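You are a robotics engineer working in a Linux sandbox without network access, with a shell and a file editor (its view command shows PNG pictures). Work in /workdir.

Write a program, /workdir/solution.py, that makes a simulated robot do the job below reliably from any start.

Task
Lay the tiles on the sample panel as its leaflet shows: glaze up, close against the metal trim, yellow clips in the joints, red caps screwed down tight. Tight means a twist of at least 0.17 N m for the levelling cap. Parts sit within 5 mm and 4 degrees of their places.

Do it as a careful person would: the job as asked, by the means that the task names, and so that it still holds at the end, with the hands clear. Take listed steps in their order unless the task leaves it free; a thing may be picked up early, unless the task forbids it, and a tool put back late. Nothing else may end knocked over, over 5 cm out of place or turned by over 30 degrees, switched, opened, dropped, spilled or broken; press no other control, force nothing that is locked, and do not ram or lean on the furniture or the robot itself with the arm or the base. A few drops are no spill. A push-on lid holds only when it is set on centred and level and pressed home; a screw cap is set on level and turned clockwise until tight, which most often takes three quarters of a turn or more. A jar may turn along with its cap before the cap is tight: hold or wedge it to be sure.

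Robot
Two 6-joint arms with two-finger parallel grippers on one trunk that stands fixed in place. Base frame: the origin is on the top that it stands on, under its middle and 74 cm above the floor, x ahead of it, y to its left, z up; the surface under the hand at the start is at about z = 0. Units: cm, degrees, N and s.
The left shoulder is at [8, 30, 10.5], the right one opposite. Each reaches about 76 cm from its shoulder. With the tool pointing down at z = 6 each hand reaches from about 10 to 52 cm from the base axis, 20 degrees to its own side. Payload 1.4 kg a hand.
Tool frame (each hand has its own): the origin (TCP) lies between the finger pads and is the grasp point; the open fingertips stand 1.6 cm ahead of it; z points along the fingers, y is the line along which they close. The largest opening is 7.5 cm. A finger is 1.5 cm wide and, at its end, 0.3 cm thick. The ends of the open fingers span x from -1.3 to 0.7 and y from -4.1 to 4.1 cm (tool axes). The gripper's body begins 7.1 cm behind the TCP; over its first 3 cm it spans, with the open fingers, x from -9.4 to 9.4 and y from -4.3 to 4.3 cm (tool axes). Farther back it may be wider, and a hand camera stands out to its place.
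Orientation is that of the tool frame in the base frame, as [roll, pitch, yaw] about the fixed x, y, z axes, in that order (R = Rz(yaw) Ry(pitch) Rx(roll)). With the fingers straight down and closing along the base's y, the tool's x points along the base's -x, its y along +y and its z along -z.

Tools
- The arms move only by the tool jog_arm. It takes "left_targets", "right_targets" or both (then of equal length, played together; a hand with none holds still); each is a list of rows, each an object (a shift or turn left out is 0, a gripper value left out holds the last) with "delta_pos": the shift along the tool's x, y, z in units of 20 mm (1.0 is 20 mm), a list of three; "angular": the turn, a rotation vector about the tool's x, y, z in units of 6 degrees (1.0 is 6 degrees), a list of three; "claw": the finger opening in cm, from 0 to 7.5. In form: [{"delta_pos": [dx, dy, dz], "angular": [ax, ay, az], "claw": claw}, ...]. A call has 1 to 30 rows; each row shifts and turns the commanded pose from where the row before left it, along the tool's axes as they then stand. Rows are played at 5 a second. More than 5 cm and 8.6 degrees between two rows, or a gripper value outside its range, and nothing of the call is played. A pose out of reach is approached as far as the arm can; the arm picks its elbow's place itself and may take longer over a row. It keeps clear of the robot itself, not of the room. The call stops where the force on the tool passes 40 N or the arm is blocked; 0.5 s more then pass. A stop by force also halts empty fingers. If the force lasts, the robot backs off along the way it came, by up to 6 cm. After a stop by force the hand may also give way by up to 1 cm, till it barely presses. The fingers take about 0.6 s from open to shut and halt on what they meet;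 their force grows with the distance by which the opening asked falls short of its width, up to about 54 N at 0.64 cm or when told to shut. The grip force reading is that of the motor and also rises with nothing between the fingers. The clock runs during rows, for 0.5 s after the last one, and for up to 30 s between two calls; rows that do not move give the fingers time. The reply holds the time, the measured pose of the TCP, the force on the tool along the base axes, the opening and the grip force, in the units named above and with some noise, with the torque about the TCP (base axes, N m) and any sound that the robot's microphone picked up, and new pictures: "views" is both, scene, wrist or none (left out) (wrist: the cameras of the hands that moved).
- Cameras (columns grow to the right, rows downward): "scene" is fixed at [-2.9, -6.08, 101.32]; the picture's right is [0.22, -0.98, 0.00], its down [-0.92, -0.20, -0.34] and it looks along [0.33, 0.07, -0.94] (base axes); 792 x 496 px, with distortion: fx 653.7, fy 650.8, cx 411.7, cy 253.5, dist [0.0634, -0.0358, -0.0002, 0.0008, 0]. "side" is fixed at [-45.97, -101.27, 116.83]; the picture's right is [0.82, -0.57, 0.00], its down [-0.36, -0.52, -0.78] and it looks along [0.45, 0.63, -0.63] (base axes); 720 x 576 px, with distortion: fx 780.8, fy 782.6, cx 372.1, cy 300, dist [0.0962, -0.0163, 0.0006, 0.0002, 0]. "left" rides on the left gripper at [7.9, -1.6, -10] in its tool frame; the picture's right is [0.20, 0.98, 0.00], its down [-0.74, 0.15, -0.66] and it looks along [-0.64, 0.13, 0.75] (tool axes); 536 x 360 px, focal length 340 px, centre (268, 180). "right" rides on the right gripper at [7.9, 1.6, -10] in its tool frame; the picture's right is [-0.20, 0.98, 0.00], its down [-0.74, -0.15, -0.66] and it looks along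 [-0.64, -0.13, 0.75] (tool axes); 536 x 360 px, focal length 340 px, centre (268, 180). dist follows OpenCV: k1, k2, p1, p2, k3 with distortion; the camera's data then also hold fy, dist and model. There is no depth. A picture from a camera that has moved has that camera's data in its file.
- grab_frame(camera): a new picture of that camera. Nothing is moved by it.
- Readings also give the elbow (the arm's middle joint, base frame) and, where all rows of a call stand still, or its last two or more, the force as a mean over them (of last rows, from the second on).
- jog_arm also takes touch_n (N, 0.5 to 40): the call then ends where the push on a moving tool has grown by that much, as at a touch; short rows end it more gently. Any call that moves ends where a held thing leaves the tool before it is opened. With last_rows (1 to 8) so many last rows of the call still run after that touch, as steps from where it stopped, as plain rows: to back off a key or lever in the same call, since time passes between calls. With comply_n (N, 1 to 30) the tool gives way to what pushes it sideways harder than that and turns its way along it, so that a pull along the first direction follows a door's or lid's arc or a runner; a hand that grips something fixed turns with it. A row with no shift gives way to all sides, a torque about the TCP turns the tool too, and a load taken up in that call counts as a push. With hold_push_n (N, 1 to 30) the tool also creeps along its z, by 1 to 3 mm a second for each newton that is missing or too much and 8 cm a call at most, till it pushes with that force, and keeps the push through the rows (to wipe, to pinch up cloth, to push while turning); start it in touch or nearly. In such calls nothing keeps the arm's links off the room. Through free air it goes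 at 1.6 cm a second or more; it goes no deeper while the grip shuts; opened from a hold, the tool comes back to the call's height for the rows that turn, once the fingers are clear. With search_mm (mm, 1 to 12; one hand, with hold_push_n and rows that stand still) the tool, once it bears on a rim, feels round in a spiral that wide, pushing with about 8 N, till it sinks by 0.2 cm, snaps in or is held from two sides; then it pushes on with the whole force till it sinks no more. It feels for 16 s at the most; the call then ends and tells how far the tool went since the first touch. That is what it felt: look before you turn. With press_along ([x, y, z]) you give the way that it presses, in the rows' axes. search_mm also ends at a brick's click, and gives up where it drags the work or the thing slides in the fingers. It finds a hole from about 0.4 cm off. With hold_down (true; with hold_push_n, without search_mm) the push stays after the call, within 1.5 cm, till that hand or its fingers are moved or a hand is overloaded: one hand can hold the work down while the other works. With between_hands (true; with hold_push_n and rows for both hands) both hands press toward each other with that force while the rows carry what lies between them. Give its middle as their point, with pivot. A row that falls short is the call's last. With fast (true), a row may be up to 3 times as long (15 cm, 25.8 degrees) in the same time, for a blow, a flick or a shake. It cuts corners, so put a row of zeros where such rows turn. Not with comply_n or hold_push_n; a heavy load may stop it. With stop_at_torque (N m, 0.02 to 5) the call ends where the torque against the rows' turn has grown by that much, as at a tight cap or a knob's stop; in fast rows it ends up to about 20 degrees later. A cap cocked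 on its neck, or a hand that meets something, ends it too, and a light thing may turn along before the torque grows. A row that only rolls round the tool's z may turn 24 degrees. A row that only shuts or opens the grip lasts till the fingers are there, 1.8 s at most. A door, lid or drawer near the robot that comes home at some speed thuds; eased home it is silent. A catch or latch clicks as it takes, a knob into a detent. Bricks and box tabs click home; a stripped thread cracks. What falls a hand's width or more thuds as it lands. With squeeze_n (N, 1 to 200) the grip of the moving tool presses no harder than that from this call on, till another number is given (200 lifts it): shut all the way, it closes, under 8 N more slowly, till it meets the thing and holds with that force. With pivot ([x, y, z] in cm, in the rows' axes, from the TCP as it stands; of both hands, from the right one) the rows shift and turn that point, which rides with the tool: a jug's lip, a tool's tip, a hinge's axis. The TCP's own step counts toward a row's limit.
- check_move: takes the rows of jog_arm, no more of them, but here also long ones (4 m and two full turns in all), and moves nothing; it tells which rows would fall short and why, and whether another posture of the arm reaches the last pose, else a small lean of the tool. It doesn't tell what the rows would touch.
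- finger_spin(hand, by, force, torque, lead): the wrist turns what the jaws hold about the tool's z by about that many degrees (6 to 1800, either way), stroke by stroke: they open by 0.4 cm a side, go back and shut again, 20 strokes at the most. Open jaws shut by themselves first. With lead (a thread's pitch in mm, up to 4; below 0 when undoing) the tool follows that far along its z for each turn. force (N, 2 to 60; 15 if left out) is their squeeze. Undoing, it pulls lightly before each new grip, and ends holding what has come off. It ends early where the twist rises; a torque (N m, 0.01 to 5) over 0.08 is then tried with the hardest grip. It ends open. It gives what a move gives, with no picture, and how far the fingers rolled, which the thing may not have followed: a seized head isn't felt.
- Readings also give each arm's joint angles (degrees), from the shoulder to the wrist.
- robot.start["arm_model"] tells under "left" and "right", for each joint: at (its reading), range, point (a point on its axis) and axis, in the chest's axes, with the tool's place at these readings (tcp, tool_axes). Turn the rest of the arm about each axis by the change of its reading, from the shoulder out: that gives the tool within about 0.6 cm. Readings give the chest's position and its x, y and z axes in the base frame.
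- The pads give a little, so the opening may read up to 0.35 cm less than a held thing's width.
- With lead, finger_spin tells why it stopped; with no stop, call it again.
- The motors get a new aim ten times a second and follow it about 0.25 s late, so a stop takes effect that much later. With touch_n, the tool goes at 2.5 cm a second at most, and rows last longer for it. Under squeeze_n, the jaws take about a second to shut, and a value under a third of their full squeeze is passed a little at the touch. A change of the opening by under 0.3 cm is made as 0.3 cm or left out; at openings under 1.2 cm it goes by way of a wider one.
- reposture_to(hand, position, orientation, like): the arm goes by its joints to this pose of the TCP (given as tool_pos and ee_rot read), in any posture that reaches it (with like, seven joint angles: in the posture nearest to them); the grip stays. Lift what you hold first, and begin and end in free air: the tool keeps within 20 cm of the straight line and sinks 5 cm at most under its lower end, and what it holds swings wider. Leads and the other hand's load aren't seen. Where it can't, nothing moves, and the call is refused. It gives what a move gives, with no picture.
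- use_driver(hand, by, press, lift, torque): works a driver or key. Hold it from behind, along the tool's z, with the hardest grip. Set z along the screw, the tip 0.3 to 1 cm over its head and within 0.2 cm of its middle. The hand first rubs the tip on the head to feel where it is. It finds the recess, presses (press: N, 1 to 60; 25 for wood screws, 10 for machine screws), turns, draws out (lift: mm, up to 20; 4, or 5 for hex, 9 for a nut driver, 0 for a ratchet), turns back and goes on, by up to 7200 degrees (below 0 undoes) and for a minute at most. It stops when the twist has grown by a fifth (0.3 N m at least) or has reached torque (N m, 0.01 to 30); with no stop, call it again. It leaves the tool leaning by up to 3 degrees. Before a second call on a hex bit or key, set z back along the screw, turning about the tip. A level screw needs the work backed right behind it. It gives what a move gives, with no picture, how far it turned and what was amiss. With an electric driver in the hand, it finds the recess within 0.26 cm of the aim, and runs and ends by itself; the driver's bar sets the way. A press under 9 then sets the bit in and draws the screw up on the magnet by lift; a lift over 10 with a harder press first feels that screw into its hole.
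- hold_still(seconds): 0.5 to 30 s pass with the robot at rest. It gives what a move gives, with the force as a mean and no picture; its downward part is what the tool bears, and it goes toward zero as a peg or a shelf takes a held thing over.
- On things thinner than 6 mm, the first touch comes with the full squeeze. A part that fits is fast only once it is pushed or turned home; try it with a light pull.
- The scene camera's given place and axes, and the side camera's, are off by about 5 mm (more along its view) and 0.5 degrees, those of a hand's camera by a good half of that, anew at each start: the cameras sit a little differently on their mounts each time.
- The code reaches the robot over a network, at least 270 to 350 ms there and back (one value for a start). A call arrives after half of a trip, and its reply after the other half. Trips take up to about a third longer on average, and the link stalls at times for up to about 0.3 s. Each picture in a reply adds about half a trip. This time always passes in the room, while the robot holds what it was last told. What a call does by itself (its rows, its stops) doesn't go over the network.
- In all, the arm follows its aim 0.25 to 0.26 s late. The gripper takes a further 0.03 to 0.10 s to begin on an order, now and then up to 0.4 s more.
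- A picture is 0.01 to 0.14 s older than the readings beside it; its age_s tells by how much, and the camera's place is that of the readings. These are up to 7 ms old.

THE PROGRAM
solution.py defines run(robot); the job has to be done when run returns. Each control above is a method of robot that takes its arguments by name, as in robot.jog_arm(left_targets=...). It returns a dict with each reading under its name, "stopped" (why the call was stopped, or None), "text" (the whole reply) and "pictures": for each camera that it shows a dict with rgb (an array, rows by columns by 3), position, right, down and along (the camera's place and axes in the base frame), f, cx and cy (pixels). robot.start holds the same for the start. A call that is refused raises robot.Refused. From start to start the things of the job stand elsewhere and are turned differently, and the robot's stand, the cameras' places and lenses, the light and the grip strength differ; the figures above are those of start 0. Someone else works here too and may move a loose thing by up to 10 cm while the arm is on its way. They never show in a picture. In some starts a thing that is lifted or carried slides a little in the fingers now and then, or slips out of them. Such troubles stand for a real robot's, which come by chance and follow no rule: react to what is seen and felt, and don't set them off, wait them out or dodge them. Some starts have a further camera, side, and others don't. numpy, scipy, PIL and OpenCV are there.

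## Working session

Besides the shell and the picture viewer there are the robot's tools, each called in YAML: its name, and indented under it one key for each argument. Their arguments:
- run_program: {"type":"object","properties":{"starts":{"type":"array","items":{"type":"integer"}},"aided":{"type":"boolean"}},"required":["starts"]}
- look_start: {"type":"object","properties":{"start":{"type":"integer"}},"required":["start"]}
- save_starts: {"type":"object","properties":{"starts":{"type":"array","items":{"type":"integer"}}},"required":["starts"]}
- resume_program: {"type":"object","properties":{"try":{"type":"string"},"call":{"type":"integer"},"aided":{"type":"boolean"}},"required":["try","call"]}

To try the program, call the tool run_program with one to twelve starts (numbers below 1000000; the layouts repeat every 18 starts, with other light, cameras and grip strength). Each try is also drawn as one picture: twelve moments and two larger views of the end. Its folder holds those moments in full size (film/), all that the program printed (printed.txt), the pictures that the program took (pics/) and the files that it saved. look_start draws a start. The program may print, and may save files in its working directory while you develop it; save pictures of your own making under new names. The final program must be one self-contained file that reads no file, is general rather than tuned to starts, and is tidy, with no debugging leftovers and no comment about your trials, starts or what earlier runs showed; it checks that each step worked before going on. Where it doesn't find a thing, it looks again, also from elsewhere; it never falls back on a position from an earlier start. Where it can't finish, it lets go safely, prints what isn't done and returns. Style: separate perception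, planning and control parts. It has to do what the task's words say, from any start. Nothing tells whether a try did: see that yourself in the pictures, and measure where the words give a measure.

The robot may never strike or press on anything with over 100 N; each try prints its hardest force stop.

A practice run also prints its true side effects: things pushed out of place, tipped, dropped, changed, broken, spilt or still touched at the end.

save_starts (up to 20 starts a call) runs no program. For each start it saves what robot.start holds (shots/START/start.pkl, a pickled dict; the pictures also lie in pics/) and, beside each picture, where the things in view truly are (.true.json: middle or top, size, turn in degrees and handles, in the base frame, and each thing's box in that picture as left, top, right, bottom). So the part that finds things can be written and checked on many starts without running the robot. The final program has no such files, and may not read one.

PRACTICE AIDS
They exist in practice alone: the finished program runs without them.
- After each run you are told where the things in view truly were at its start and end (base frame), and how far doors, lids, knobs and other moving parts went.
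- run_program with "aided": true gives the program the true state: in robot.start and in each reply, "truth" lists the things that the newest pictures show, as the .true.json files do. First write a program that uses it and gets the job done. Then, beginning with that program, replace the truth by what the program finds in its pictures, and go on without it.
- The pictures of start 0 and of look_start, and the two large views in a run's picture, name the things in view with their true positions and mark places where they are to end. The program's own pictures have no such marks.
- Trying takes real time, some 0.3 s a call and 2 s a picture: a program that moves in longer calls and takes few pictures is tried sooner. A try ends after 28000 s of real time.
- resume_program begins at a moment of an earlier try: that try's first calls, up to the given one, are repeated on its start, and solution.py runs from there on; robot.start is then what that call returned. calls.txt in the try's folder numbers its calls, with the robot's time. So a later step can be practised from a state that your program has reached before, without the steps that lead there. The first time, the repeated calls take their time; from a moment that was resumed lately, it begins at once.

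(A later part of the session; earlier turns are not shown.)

```bash
cd /workdir && ls && ls src dev runs && wc -l src/*
```

```text
dev
pics
runs
shots
solution.py
src
start0
dev:
ba.py
ba0.pkl
ba1.pkl
ba2.py
base0.py
build.py
crop.py
ed.py
fing.pkl
fing.py
fing2.py
g.py
h.py
hook.py
jl.py
kfit.py
kfit2.py
kin.py
l15.png
leaf.py
leafs.png
lib.py
m.png
m2.png
mont.py
mont0.png
mont1.png
mont2.png
off.py
sh.py
shape.py
shape2.py
t.py
t_blob.py
t_col.py
t_plan.py
t_scene.py
tab.py
tr.py
u.py
x1.py
x2.py
zoom.py

runs:
002_start1
003_start0
004_start0
005_start0
006_start0
007_start0
008_start0
009_start0
010_start0
011_start0

src:
10_geometry.py
20_kit.py
30_vision.py
35_finders.py
40_state.py
50_planning.py
60_control.py
70_job.py
  193 src/10_geometry.py
   95 src/20_kit.py
  323 src/30_vision.py
  223 src/35_finders.py
  362 src/40_state.py
  284 src/50_planning.py
  171 src/60_control.py
  225 src/70_job.py
 1876 total
```

```bash
cd /workdir && cat src/10_geometry.py src/20_kit.py src/30_vision.py
```

```text
"""Lays the tiles, levelling clips and caps on the sample panel as its leaflet shows.

Parts: geometry, the kit, perception, state estimation, planning, control, the job.
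Lengths are in cm, and a pose is a 4 x 4 matrix in the base frame.
"""
import copy
import functools
import itertools

import cv2
import numpy as np
from scipy.ndimage import gaussian_filter1d

# ======================================================================================
# Geometry
# ======================================================================================

DEG = np.pi / 180
EX, EY, EZ = np.eye(3)
HANDS = ("left", "right")
SIDE = {"left": 1, "right": -1}
inv = np.linalg.inv
norm = np.linalg.norm


def unit(v):
    v = np.asarray(v, float)
    return v / np.maximum(norm(v, axis=-1, keepdims=True), 1e-12)


def rotation(vector):
    return cv2.Rodrigues(np.array(vector, float))[0]


def rotation_vector(matrix):
    skew = 0.5 * (matrix - matrix.T)[[2, 0, 1], [1, 2, 0]]
    sine, cosine = norm(skew), 0.5 * (np.trace(matrix) - 1)
    if cosine < -0.99:
        return cv2.Rodrigues(np.array(matrix, float))[0].ravel()
    return skew * (np.arctan2(sine, cosine) / sine if sine > 1e-12 else 1.0)


def make_pose(position=(0, 0, 0), turn=np.eye(3)):
    pose = np.eye(4)
    pose[:3, :3], pose[:3, 3] = turn, position
    return pose


def flat_pose(position, yaw=0.0):
    return make_pose(position, rotation(yaw * EZ))


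def squared_up(matrix):
    left, _, right = np.linalg.svd(np.asarray(matrix, float))
    return left @ right


def apply(pose, points):
    return np.asarray(points, float) @ pose[:3, :3].T + pose[:3, 3]


def shifted(pose, shift):
    return make_pose(pose[:3, 3] + shift, pose[:3, :3])


def nudged(pose, step):
    """The pose shifted by step[:3] and turned about its own origin by step[3:]."""
    return make_pose(pose[:3, 3] + step[:3], rotation(step[3:]) @ pose[:3, :3])


def step_between(first, second):
    return np.r_[second[:3, 3] - first[:3, 3], rotation_vector(second[:3, :3] @ first[:3, :3].T)]


def between(first, second, share):
    return nudged(first, share * step_between(first, second))


def yaw_of(pose):
    return np.arctan2(pose[1, 0] - pose[0, 1], pose[0, 0] + pose[1, 1])


def tilt_of(pose):
    return np.arccos(np.clip(pose[2, 2], -1, 1))


def turn_onto(first, second):
    """The shortest rotation that takes one direction to another."""
    axis = np.cross(unit(first), unit(second))
    return rotation(unit(axis) * np.arctan2(norm(axis), unit(first) @ unit(second)))


def turn_about(point, turn):
    return make_pose(point - turn @ point, turn)


def spread(shift, turn):
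    """The covariance of a pose from its deviations along and about the three axes."""
    return np.diag(np.r_[np.broadcast_to(shift, 3), np.broadcast_to(turn, 3)] ** 2)


def box(low, high):
    return np.array(list(itertools.product(*zip(low, high))), float)


def ring(radius, height, count=40):
    angles = np.linspace(0, 2 * np.pi, count, endpoint=False)
    return np.c_[radius * np.cos(angles), radius * np.sin(angles), np.full(count, height)]


def along(first, second, count):
    """Points spread along a segment, and its direction at each."""
    first, second = np.array(first, float), np.array(second, float)
    share = (np.arange(count)[:, None] + 0.5) / count
    return first + share * (second - first), np.tile(unit(second - first), (count, 1))


class Chain:
    """The six joints of one arm (angles in radians)."""

    MARGINS = np.array([(6, -6), (6, -6), (28, -8), (3, -3), (12, -12), (4, -4)])

    def __init__(self, start, hand):
        model = start["arm_model"][hand]
        chest = make_pose(start["chest position"], squared_up(np.array(start["chest axes"]).T))
        self.used = [i for i, axis in enumerate(model["axis"]) if norm(axis) > 0.5]
        self.rest = np.array(model["at"])[self.used] * DEG
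        self.low, self.high = ((np.array(model["range"])[self.used] + self.MARGINS) * DEG).T
        self.points = apply(chest, np.array(model["point"])[self.used])
        self.axes = unit(np.array(model["axis"])[self.used]) @ chest[:3, :3].T
        self.tool = chest @ make_pose(model["tcp"], squared_up(np.array(model["tool_axes"]).T))
        self.base = self.points[0]

    def forward(self, angles):
        """The tool's pose, and a point on each joint's axis with that axis."""
        turn, shift = np.eye(3), np.zeros(3)
        points, axes = np.empty((6, 3)), np.empty((6, 3))
        for i in range(6):
            points[i], axes[i] = turn @ self.points[i] + shift, turn @ self.axes[i]
            turn = turn @ rotation(self.axes[i] * (angles[i] - self.rest[i]))
            shift = points[i] - turn @ self.points[i]
        return make_pose(shift, turn) @ self.tool, points, axes

    @staticmethod
    def jacobian(pose, points, axes):
        arm = pose[:3, 3] - points
        sweep = axes[:, [1, 2, 0]] * arm[:, [2, 0, 1]] - axes[:, [2, 0, 1]] * arm[:, [1, 2, 0]]
        return np.hstack([sweep, axes]).T

    def seed(self, pose):
        reach, rest = pose[:2, 3] - self.base[:2], self.tool[:2, 3] - self.base[:2]
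        swing = np.arctan2(reach[1], reach[0]) - np.arctan2(rest[1], rest[0])
        roll = yaw_of(pose @ inv(self.tool)) - swing
        angles = self.rest.copy()
        angles[0] += swing * self.axes[0, 2]
        angles[5] += ((roll + np.pi) % (2 * np.pi) - np.pi) * self.axes[5, 2]
        return angles

    def inverse(self, pose, seed=None):
        """Joint angles for a pose with the elbow up, limits aside; None if it is too far."""
        angles = self.seed(pose) if seed is None else np.array(seed)
        weight = np.array([1, 1, 1, 20, 20, 20.0])
        for _ in range(14):
            now, points, axes = self.forward(angles)
            error = step_between(now, pose) * weight
            if norm(error) < 2e-3:
                return angles
            jacobian = self.jacobian(now, points, axes) * weight[:, None]
            change = np.linalg.solve(jacobian.T @ jacobian + 0.3 * np.eye(6), jacobian.T @ error)
            angles = angles + change * min(1, 0.45 / np.abs(change).max())
            angles[2] = max(angles[2], self.low[2] - 8 * DEG)
        return None

    def nearest(self, pose, seed):
        """Joint angles within the limits that reach a pose's place, and its turn as far as they can."""
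        angles, weight = np.clip(seed, self.low, self.high), np.array([1, 1, 1, 2, 2, 2.0])
        for _ in range(12):
            now, points, axes = self.forward(angles)
            error = step_between(now, pose) * weight
            jacobian = self.jacobian(now, points, axes) * weight[:, None]
            for _ in range(2):
                change = np.linalg.solve(jacobian.T @ jacobian + 0.2 * np.eye(6), jacobian.T @ error)
                jacobian[:, (angles <= self.low) & (change < 0) | (angles >= self.high) & (change > 0)] = 0
            angles = np.clip(angles + change * min(1, 0.3 / max(np.abs(change).max(), 1e-9)), self.low, self.high)
            if np.abs(change).max() < 1e-4:
                break
        return angles

    def slack(self, angles):
        """How far the joint nearest to its limit is from it."""
        return np.minimum(angles - self.low, self.high - angles).min()


# ======================================================================================
# The kit, the leaflet and the gripper
# ======================================================================================

# The panel's frame: origin under the inner corner of the trim, at the height of the bench,
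# x towards the far trim and y towards the left trim.
BOARD_TOP, RACK_TOP, SLAB_TOP, RIB_TOP, TRIM_TOP = 0.9, 1.75, 3.19, 3.47, 4.4
PANEL_LOW, PANEL_HIGH = np.array([-18.6, -31.75, BOARD_TOP]), np.array([1.3, 1.25, SLAB_TOP])
PANEL_MIDDLE = np.r_[(PANEL_LOW + PANEL_HIGH)[:2] / 2, RIB_TOP]
BOARD = np.array([-27.7, -57.25, 0]), np.array([2.3, 26.75, BOARD_TOP])
RACKS = [(np.array([-20.5, y - 5.6, 0]), np.array([1.8, y + 5.6, RACK_TOP])) for y in (12.25, -42.75)]
TRIMS = (((0, -31.42, SLAB_TOP), (1, 1, TRIM_TOP)), ((-18.07, 0, SLAB_TOP), (1, 1, TRIM_TOP)))
RIB_ENDS, RIB_WIDTH, RIB_PITCH = (-18.07, -0.08), 0.36, 0.75
RIBS = np.concatenate([np.linspace(*group) for group in (
    (-0.28, -3.09, 5), (-6.08, -9.10, 5), (-12.08, -18.40, 8), (-21.39, -24.40, 5), (-27.40, -31.04, 6))])
LANES = (-4.6, -10.6, -19.9, -25.9)

# Each part's frame has its origin in the middle of its underside, with z up.
TILE = np.array([5.0, 15.0, 0.85])
GLAZE_START, GLAZE_ROUNDING = 0.43, 0.02
TILE_TOP = RIB_TOP + TILE[2]
FOOT = np.array([3.6, 2.4, 0.15])
STEM = np.array([0.2, 1.0, 4.0])
CAP_HEIGHT, SKIRT_RADIUS, SKIRT_RIM, NECK_RADIUS, NECK_START, BORE_RADIUS = 3.0, 1.88, 0.3, 1.25, 1.5, 0.62
JOINT, TRIM_GAP = 0.3, 0.1


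def standing(size):
    return np.array([-size[0] / 2, -size[1] / 2, 0]), np.array([size[0] / 2, size[1] / 2, size[2]])


class Kind:
    """A sort of part: its colour, its convex pieces, and the boxes that hide what is behind it."""

    def __init__(self, name, shape, colour, pieces, boxes):
        self.name, self.shape, self.colour, self.pieces, self.boxes = name, shape, colour, pieces, boxes
        self.corners = np.vstack(pieces)
        self.middle = np.array([0, 0, 0.4 * self.corners[:, 2].max()])


GREEN, WHITE = (Kind(f"{colour} tile", "tile", colour, [box(*standing(TILE))], [standing(TILE)])
                for colour in ("green", "white"))
CLIP = Kind("clip", "clip", "yellow", [box(*standing(FOOT)), box(*standing(STEM))], [standing(FOOT), standing(STEM)])
CAP = Kind("cap", "cap", "red",
           [np.vstack([ring(SKIRT_RADIUS, 0), ring(SKIRT_RADIUS, SKIRT_RIM), ring(NECK_RADIUS, NECK_START)]),
            np.vstack([ring(NECK_RADIUS, NECK_START), ring(NECK_RADIUS, CAP_HEIGHT)])],
           [standing((3.6, 3.6, 1.0)), standing((2.5, 2.5, CAP_HEIGHT))])
KINDS = (GREEN, WHITE, CLIP, CAP)


class Slot:
    """The place of one part on the panel."""

    def __init__(self, kind, row, column, position):
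        self.kind, self.row, self.column, self.pose = kind, row, column, make_pose(position)
        self.part = None

    def __str__(self):
        return f"{self.kind.name} of row {self.row + 1}, {HANDS[self.column]}"


def leaflet():
    """The slots in the leaflet's order: chequered rows from the far trim on, each followed
    by the two clips of its joint, and last a cap for each clip."""
    slots, caps = [], []
    for row in range(3):
        x = -TRIM_GAP - TILE[0] / 2 - row * (TILE[0] + JOINT)
        for column in range(2):
            y = -TRIM_GAP - TILE[1] / 2 - column * (TILE[1] + JOINT)
            slots.append(Slot((GREEN, WHITE)[(row + column) % 2], row, column, (x, y, RIB_TOP)))
        for column in range(2 if row < 2 else 0):
            joint = x - (TILE[0] + JOINT) / 2, LANES[2 * column + row]
            slots.append(Slot(CLIP, row, column, (*joint, SLAB_TOP)))
            caps.append(Slot(CAP, row, column, (*joint, TILE_TOP)))
    return slots + caps


# A finger in the tool's frame, y counted outward from its pad: the corners of its outline
# as the hand's camera sees it, and its sections as (z, least x, thickness there, greatest thickness).
FINGERTIP, BLADE, WIDEST = 1.5, 0.66, 7.5
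FINGER_OUTLINE = np.array([(-3.74, 0.15, -2.13), (-0.62, -0.01, 1.40), (0.65, 0.02, 1.50),
                           (0.65, 0.29, 1.50), (0.66, 0.77, -1.21), (0.64, 2.07, -4.26)])
FINGER_SECTIONS = ((FINGERTIP, -0.62, 0.3, 0.3), (-1.2, -2.95, 0.5, 0.8), (-2.2, -3.85, 0.6, 1.2),
                   (-5.0, -7.4, 1.8, 2.45), (-7.1, -9.4, 2.6, 2.6))
PALM = (-9.4, -4.3, -10.1), (0.7, 4.3, -7.1)
CAMERA_BODY = (6.5, -3.2, -12.6), (9.6, 3.2, -9.0)


def finger_pieces(opening):
    """The convex pieces of both fingers."""
    sections = [np.array([(BLADE, 0, z), (BLADE, thick, z), (back, thin, z), (back, 0, z)]) + opening / 2 * EY
                for z, back, thin, thick in FINGER_SECTIONS]
    return [np.vstack(pair) * (1, side, 1) for side in (1, -1) for pair in zip(sections, sections[1:])]


# ======================================================================================
# Perception: pictures, edges and model fits
# ======================================================================================

def sample(image, pixels):
    """The image's values at any array of pixel positions; zero outside of it."""
    flat = pixels.reshape(-1, 2).astype(np.float32) - 0.5
    count = len(flat)
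    flat = np.vstack([flat, np.zeros((1000 - count % 1000, 2), np.float32)]).reshape(-1, 1000, 2)
    values = cv2.remap(image, np.clip(flat, -9, 9999), None, cv2.INTER_LINEAR)
    return values.reshape((-1,) + image.shape[2:])[:count].reshape(pixels.shape[:-1] + image.shape[2:])


def ramp(values, low, high):
    return np.clip((values - low) / (high - low), 0, 1).astype(np.float32)


class View:
    """One picture, its camera's pose, and the part of it that the gripper leaves free."""

    def __init__(self, picture, opening=None):
        self.opening = opening
        self.rgb = cv2.GaussianBlur(np.asarray(picture["rgb"], np.float32), (0, 0), 0.6)
        self.focal = np.array([picture["f"], picture.get("fy", picture["f"])])
        self.centre = np.array([picture["cx"], picture["cy"]])
        self.distortion = np.array(picture.get("dist", np.zeros(5)), float)
        axes = np.array([picture["right"], picture["down"], picture["along"]])
        self.pose = make_pose(picture["position"], squared_up(axes.T))
        self.free = np.ones(self.rgb.shape[:2], np.float32)
        self.log = np.log(self.rgb + 8)
        self.channels = {"bright": np.log(self.rgb.mean(2) + 8)}

    def channel(self, name):
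        """An image that is high where things have that colour."""
        if name not in self.channels:
            red, green, blue = self.log[..., 0], self.log[..., 1], self.log[..., 2]
            if name == "yellow":
                value = (ramp(green - blue - 1.3 * np.maximum(red - green, 0.15), 0.12, 0.55)
                         * ramp(red - green, -0.15, 0))
            elif name == "red":
                value = ramp(red - green, 0.45, 0.85) * ramp(green - blue, 0.55, 0.35)
            elif name == "green":
                value = green - red
            else:
                value = blue
            self.channels[name] = value
        return self.channels[name]

    def project(self, points):
        local = (np.asarray(points, float) - self.pose[:3, 3]) @ self.pose[:3, :3]
        flat = local[..., :2] / np.maximum(local[..., 2:], 0.05)
        if self.distortion.any():
            square = np.minimum((flat ** 2).sum(-1, keepdims=True), 1.5)
            flat = flat * (1 + self.distortion[0] * square + self.distortion[1] * square ** 2)
        return flat * self.focal + self.centre

    def rays(self, pixels):
        seen = flat = (np.asarray(pixels, float) - self.centre) / self.focal
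        for _ in range(4 if self.distortion.any() else 0):
            square = (flat ** 2).sum(-1, keepdims=True)
            flat = seen / (1 + self.distortion[0] * square + self.distortion[1] * square ** 2)
        return np.concatenate([flat, np.ones_like(flat[..., :1])], -1) @ self.pose[:3, :3].T

    def on_level(self, pixels, height):
        """Where the pixels' rays meet a level plane."""
        rays = self.rays(pixels)
        return self.pose[:3, 3] + rays * (height - self.pose[2, 3]) / np.minimum(rays[..., 2:], -1e-3)

    def pixel_grid(self):
        rows, columns = np.indices(self.free.shape)
        return np.dstack([columns, rows]) + 0.5

    def cover(self, pieces, margin=0):
        """The mask of what these convex pieces cover."""
        mask = np.zeros(self.free.shape, np.uint8)
        for piece in pieces:
            pixels = np.clip(self.project(piece) - 0.5, -3000, 3000)
            cv2.fillConvexPoly(mask, cv2.convexHull(np.round(pixels * 8).astype(np.int32)), 1, shift=3)
        if margin:
            mask = cv2.dilate(mask, cv2.getStructuringElement(cv2.MORPH_ELLIPSE, (2 * margin + 1,) * 2))
        return mask > 0

    def mask_gripper(self, tool):
        self.free[self.cover([apply(tool, piece) for piece in finger_pieces(self.opening)], 3)] = 0
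        rays = self.rays(self.pixel_grid()) @ tool[:3, :3]
        self.free[np.arctan2(-rays[..., 0], rays[..., 2]) > 58 * DEG] = 0

    def around(self, point, radius):
        """The piece of this view that holds a ball; None if the ball is out of the picture."""
        pixels = self.project(point + box((-radius,) * 3, (radius,) * 3))
        left, top = np.clip(pixels.min(0), 0, None).astype(int)
        right, bottom = np.minimum(pixels.max(0), self.free.shape[::-1]).astype(int)
        if min(right - left, bottom - top) < 8:
            return None
        piece = copy.copy(self)
        piece.rgb, piece.log, piece.free = (image[top:bottom, left:right] for image in (self.rgb, self.log, self.free))
        piece.channels = {name: image[top:bottom, left:right] for name, image in self.channels.items()}
        piece.centre = self.centre - (left, top)
        return piece

    def shows(self, points):
        return sample(self.free, self.project(points)) > 0.99


def hidden(eye, points, boxes):
    """Which points lie behind or in one of the boxes, each a pose with two corners."""
    behind = np.zeros(len(points), bool)
    for pose, low, high in boxes:
        back = inv(pose)
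        start = apply(back, eye)
        way = apply(back, points) - start
        way[np.abs(way) < 1e-9] = 1e-9
        first, second = (np.asarray(low) - start) / way, (np.asarray(high) - start) / way
        enter, leave = np.minimum(first, second).max(1), np.maximum(first, second).min(1)
        behind |= (enter < leave) & (enter < 0.998) & (leave > 0)
    return behind


def outline(view, pose, pieces, spacing=4.0):
    """Points on the outline of a body made of convex pieces, with the body to their left."""
    pixels = [view.project(apply(pose, piece)) for piece in pieces]
    hulls = [cv2.convexHull(p.astype(np.float32), clockwise=True, returnPoints=False).ravel() for p in pixels]
    points, directions = [], []
    for i, (piece, seen, hull) in enumerate(zip(pieces, pixels, hulls)):
        following = np.roll(hull, -1)
        ends = np.r_[0, np.cumsum(norm(seen[following] - seen[hull], axis=1))]
        marks = np.arange(spacing / 2, ends[-1], max(spacing, ends[-1] / 200))
        side = np.searchsorted(ends, marks) - 1
        share = ((marks - ends[side]) / (ends[side + 1] - ends[side]))[:, None]
        first, second = piece[hull[side]], piece[following[side]]
        here = first + share * (second - first)
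        way = unit(seen[following[side]] - seen[hull[side]])
        outside = view.project(apply(pose, here)) + 1.5 * way[:, ::-1] * (-1, 1)
        keep = np.ones(len(here), bool)
        for j, (other, other_hull) in enumerate(zip(pixels, hulls)):
            if j != i:
                corners = other[other_hull]
                way, offsets = np.roll(corners, -1, 0) - corners, outside[:, None] - corners
                keep &= (offsets[..., 0] * way[:, 1] - offsets[..., 1] * way[:, 0]).min(1) < 0
        points.append(here[keep])
        directions.append(unit(second - first)[keep])
    return np.vstack(points), np.vstack(directions)


def edge_axes(view, points, directions):
    """The pixels of points on edges, with the edges' tangents and their normals to the left."""
    pixels = view.project(points)
    tangent = unit(view.project(points + 0.01 * directions) - pixels)
    return pixels, tangent, tangent[:, ::-1] * (1, -1)


def find_edges(view, points, directions, cue, reach):
    """Seeks an edge across each point, within reach pixels. The cue's channel rises to the
    left of the direction; "any" takes every change of colour. Gives which points could be
    looked at, which of them have an edge, the edges' pixels, and their normals."""
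    pixels, tangent, normal = edge_axes(view, points, directions)
    offsets = np.arange(-np.ceil(reach) - 1.5, np.ceil(reach) + 1.6, 0.5)
    grid = (pixels[:, None, None] + offsets[:, None, None] * normal[:, None, None]
            + np.array([-1.2, 0, 1.2])[:, None] * tangent[:, None, None])
    free = (sample(view.free, grid) > 0.99).all(2)
    free = free[:, 2:] & free[:, :-2]
    offsets = offsets[1:-1]
    looked = free[:, np.abs(offsets) <= 1.5].all(1)
    colours = sample(view.rgb, grid).mean(2)
    change = norm(colours[:, 2:] - colours[:, :-2], axis=2)
    if cue == "any":
        strength, least = change / (colours[:, 1:-1].mean(2) + 8), 0.035
    else:
        profile = sample(view.channel(cue), grid).mean(2)
        strength, least = profile[:, 2:] - profile[:, :-2], 0.08 if cue in ("yellow", "red") else 0.018
    strength = strength * free
    rows, last = np.arange(len(points)), len(offsets) - 2
    best = np.clip((strength * np.exp(-0.5 * (offsets / reach) ** 2)).argmax(1), 1, last)
    found = looked & (strength[rows, best] > least)
    if cue == "bright":
        change = np.diff(colours.mean(2), axis=1)
        change = change[:, 1:] + change[:, :-1]
    for _ in range(3):
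        before, here, after = (change[rows, best + k] for k in (-1, 0, 1))
        best = np.clip(best + (after > np.maximum(here, before)) - (before > np.maximum(here, after)), 1, last)
    before, here, after = (change[rows, best + k] for k in (-1, 0, 1))
    found &= (here >= before) & (here >= after) & free[rows, best]
    distance = offsets[best] + np.clip(0.25 * (before - after) / np.minimum(before - 2 * here + after, -1e-9), -1, 1)
    return looked, found, pixels + distance[:, None] * normal, normal


class Fit:
    """A fitted pose with its covariance, and how many of the edges looked for agree with it."""

    def __init__(self, pose, covariance, agreed, looked):
        self.pose, self.covariance, self.agreed, self.looked = pose, covariance, agreed, looked
        self.share = agreed / max(looked, 1)


def fit_edges(views, edges, prior, covariance, blockers=(), start=None, reaches=(6, 4, 3, 2, 2), noise=1.0):
    """Fits a body's pose to the views. edges(view, pose) lists its (points, directions, cue)."""
    pose = prior if start is None else start
    stiffness = information = inv(covariance)
    agreed = looked = 0
    for reach in reaches:
        matches, looked = [], 0
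        for view in views:
            for points, directions, cue in edges(view, pose):
                placed = apply(pose, points)
                keep = view.shows(placed) & ~hidden(view.pose[:3, 3], placed, blockers)
                if keep.any():
                    seen, found, pixels, normals = find_edges(
                        view, placed[keep], directions[keep] @ pose[:3, :3].T, cue, reach)
                    matches.append((view, points[keep][found], pixels[found], normals[found]))
                    looked += seen.sum()
        for _ in range(3):
            information, pull, agreed = stiffness.copy(), stiffness @ step_between(pose, prior), 0
            for view, points, pixels, normals in matches:
                placed = apply(pose, points)
                here = view.project(placed)
                errors = ((pixels - here) * normals).sum(1)
                slope = np.stack([((view.project(placed + 1e-3 * axis) - here) * normals).sum(1) / 1e-3
                                  for axis in np.eye(3)], 1)
                jacobian = np.hstack([slope, np.cross(placed - pose[:3, 3], slope)])
                weights = 1 / (1 + (errors / (0.35 * reach)) ** 2) ** 1.5 / noise ** 2
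                information += jacobian.T @ (jacobian * weights[:, None])
                pull += jacobian.T @ (weights * errors)
                agreed += (np.abs(errors) < 0.9).sum()
            pose = nudged(pose, np.linalg.solve(information, pull))
    return Fit(pose, inv(information), int(agreed), int(looked))


def step_grid(*ranges):
    """All steps whose six components come from these (largest, spacing) pairs; None keeps one at 0."""
    values = [np.arange(-round(r[0] / r[1]), round(r[0] / r[1]) + 1) * r[1] if r else [0.0] for r in ranges]
    return np.stack(np.meshgrid(*values), -1).reshape(-1, 6)


def search_edges(view, edges, pose, steps, blockers=(), span=2.5):
    """The pose, one of these steps away, with the most contrast across the body's edges."""
    score = -1e-3 * norm(steps, axis=1)
    for points, directions, cue in edges(view, pose):
        placed = apply(pose, points)
        keep = ~hidden(view.pose[:3, 3], placed, blockers)
        if cue == "any" or not keep.any():
            continue
        normal = edge_axes(view, placed[keep], directions[keep] @ pose[:3, :3].T)[2]
        pixels = view.project(placed[keep] + steps[:, None, :3] + np.cross(steps[:, None, 3:], placed[keep] - pose[:3, 3]))
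        inner, outer = pixels + span * normal, pixels - span * normal
        contrast = np.clip(sample(view.channel(cue), inner) - sample(view.channel(cue), outer), -0.1, 0.3)
        score += (contrast * (sample(view.free, inner) * sample(view.free, outer) > 0.99)).sum(1)
    return nudged(pose, steps[score.argmax()])


def joined(segments):
    points, directions = zip(*(along(*segment) for segment in segments))
    return np.vstack(points), np.vstack(directions)


def circle_edge(radius, height, count):
    points = ring(radius, height, count)
    return points, unit(np.cross(EZ, points * (1, 1, 0)))


def rib_segments():
    half = RIB_WIDTH / 2
    for y in RIBS:
        yield (-17.9, y - half, RIB_TOP), (-0.5, y - half, RIB_TOP), 14
        yield (-0.5, y + half, RIB_TOP), (-17.9, y + half, RIB_TOP), 14
        yield (RIB_ENDS[0], y + 0.1, RIB_TOP), (RIB_ENDS[0], y - 0.1, RIB_TOP), 1
        yield (RIB_ENDS[1], y - 0.1, RIB_TOP), (RIB_ENDS[1], y + 0.1, RIB_TOP), 1


RIB_EDGES = joined(rib_segments())
RIM_EDGES = joined([
    ((0, -0.5, TRIM_TOP), (0, -31, TRIM_TOP), 40), ((1, 0.5, TRIM_TOP), (1, -31, TRIM_TOP), 40),
    ((-0.5, 0, TRIM_TOP), (-17.6, 0, TRIM_TOP), 25), ((0.5, 1, TRIM_TOP), (-17.6, 1, TRIM_TOP), 25),
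    ((PANEL_LOW[0], 0.5, SLAB_TOP), (PANEL_LOW[0], -31.3, SLAB_TOP), 40),
    ((-18.2, PANEL_LOW[1], SLAB_TOP), (0.5, PANEL_LOW[1], SLAB_TOP), 25),
    ((-18.07, 0.2, TRIM_TOP), (-18.07, 0.8, TRIM_TOP), 2), ((0.2, -31.42, TRIM_TOP), (0.8, -31.42, TRIM_TOP), 2)])


def panel_edges(view, pose):
    points, directions = RIB_EDGES
    placed = apply(pose, points)
    pixels, _, normal = edge_axes(view, placed, directions @ pose[:3, :3].T)
    across = view.project(placed + RIB_WIDTH * np.cross(EZ, directions) @ pose[:3, :3].T) - pixels
    wide = np.abs((across * normal).sum(1)) > 2.8
    return [(points[wide], directions[wide], "bright"), (*RIM_EDGES, "any")]


def tile_edges(view, pose, colour, blockers):
    """The rim of the glaze: on a side that the camera faces, where it meets the brown body."""
    eye, edges = view.pose[:3, 3], []
    corners = np.array([(1, -1, 0), (1, 1, 0), (-1, 1, 0), (-1, -1, 0)]) * TILE / 2
    for first, second, count in zip(corners, np.roll(corners, -1, 0), (44, 16, 44, 16)):
        points, directions = along(first + 0.03 * (second - first), second + 0.03 * (first - second), count)
        outward = np.cross(directions[0], EZ)
        top, seam = points + TILE[2] * EZ - GLAZE_ROUNDING * outward, points + GLAZE_START * EZ
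        facing = (apply(inv(pose), eye) - first) @ outward > 0
        open_side = ~hidden(eye, apply(pose, seam - 0.15 * EZ), blockers) & facing
        edges.append((top[~open_side], directions[~open_side], colour))
        edges.append((seam[open_side], directions[open_side], "green"))
    return edges


def part_edges(kind, blockers=()):
    def edges(view, pose):
        if kind.shape == "tile":
            return tile_edges(view, pose, kind.colour, blockers)
        found = [(*outline(view, pose, kind.pieces, 3.0), kind.colour)]
        if kind is CAP and unit(view.pose[:3, 3] - apply(pose, CAP_HEIGHT * EZ)) @ pose[:3, 2] > 0.35:
            points, directions = circle_edge(BORE_RADIUS, CAP_HEIGHT, 20)
            found.append((points, -directions, "bright"))
        return found
    return edges


def finger_edges(view, _):
    segments = []
    for side in (1, -1):
        corners = (FINGER_OUTLINE + view.opening / 2 * EY) * (1, side, 1)
        for first, second, count, trim in zip(corners, corners[1:], (16, 6, 1, 10, 12), (0.08, 0.15, 0.3, 0.1, 0.1)):
            ends = first + trim * (second - first), second + trim * (first - second)
            segments.append((*ends[::side], count))
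    return [(*joined(segments), "bright")]
```

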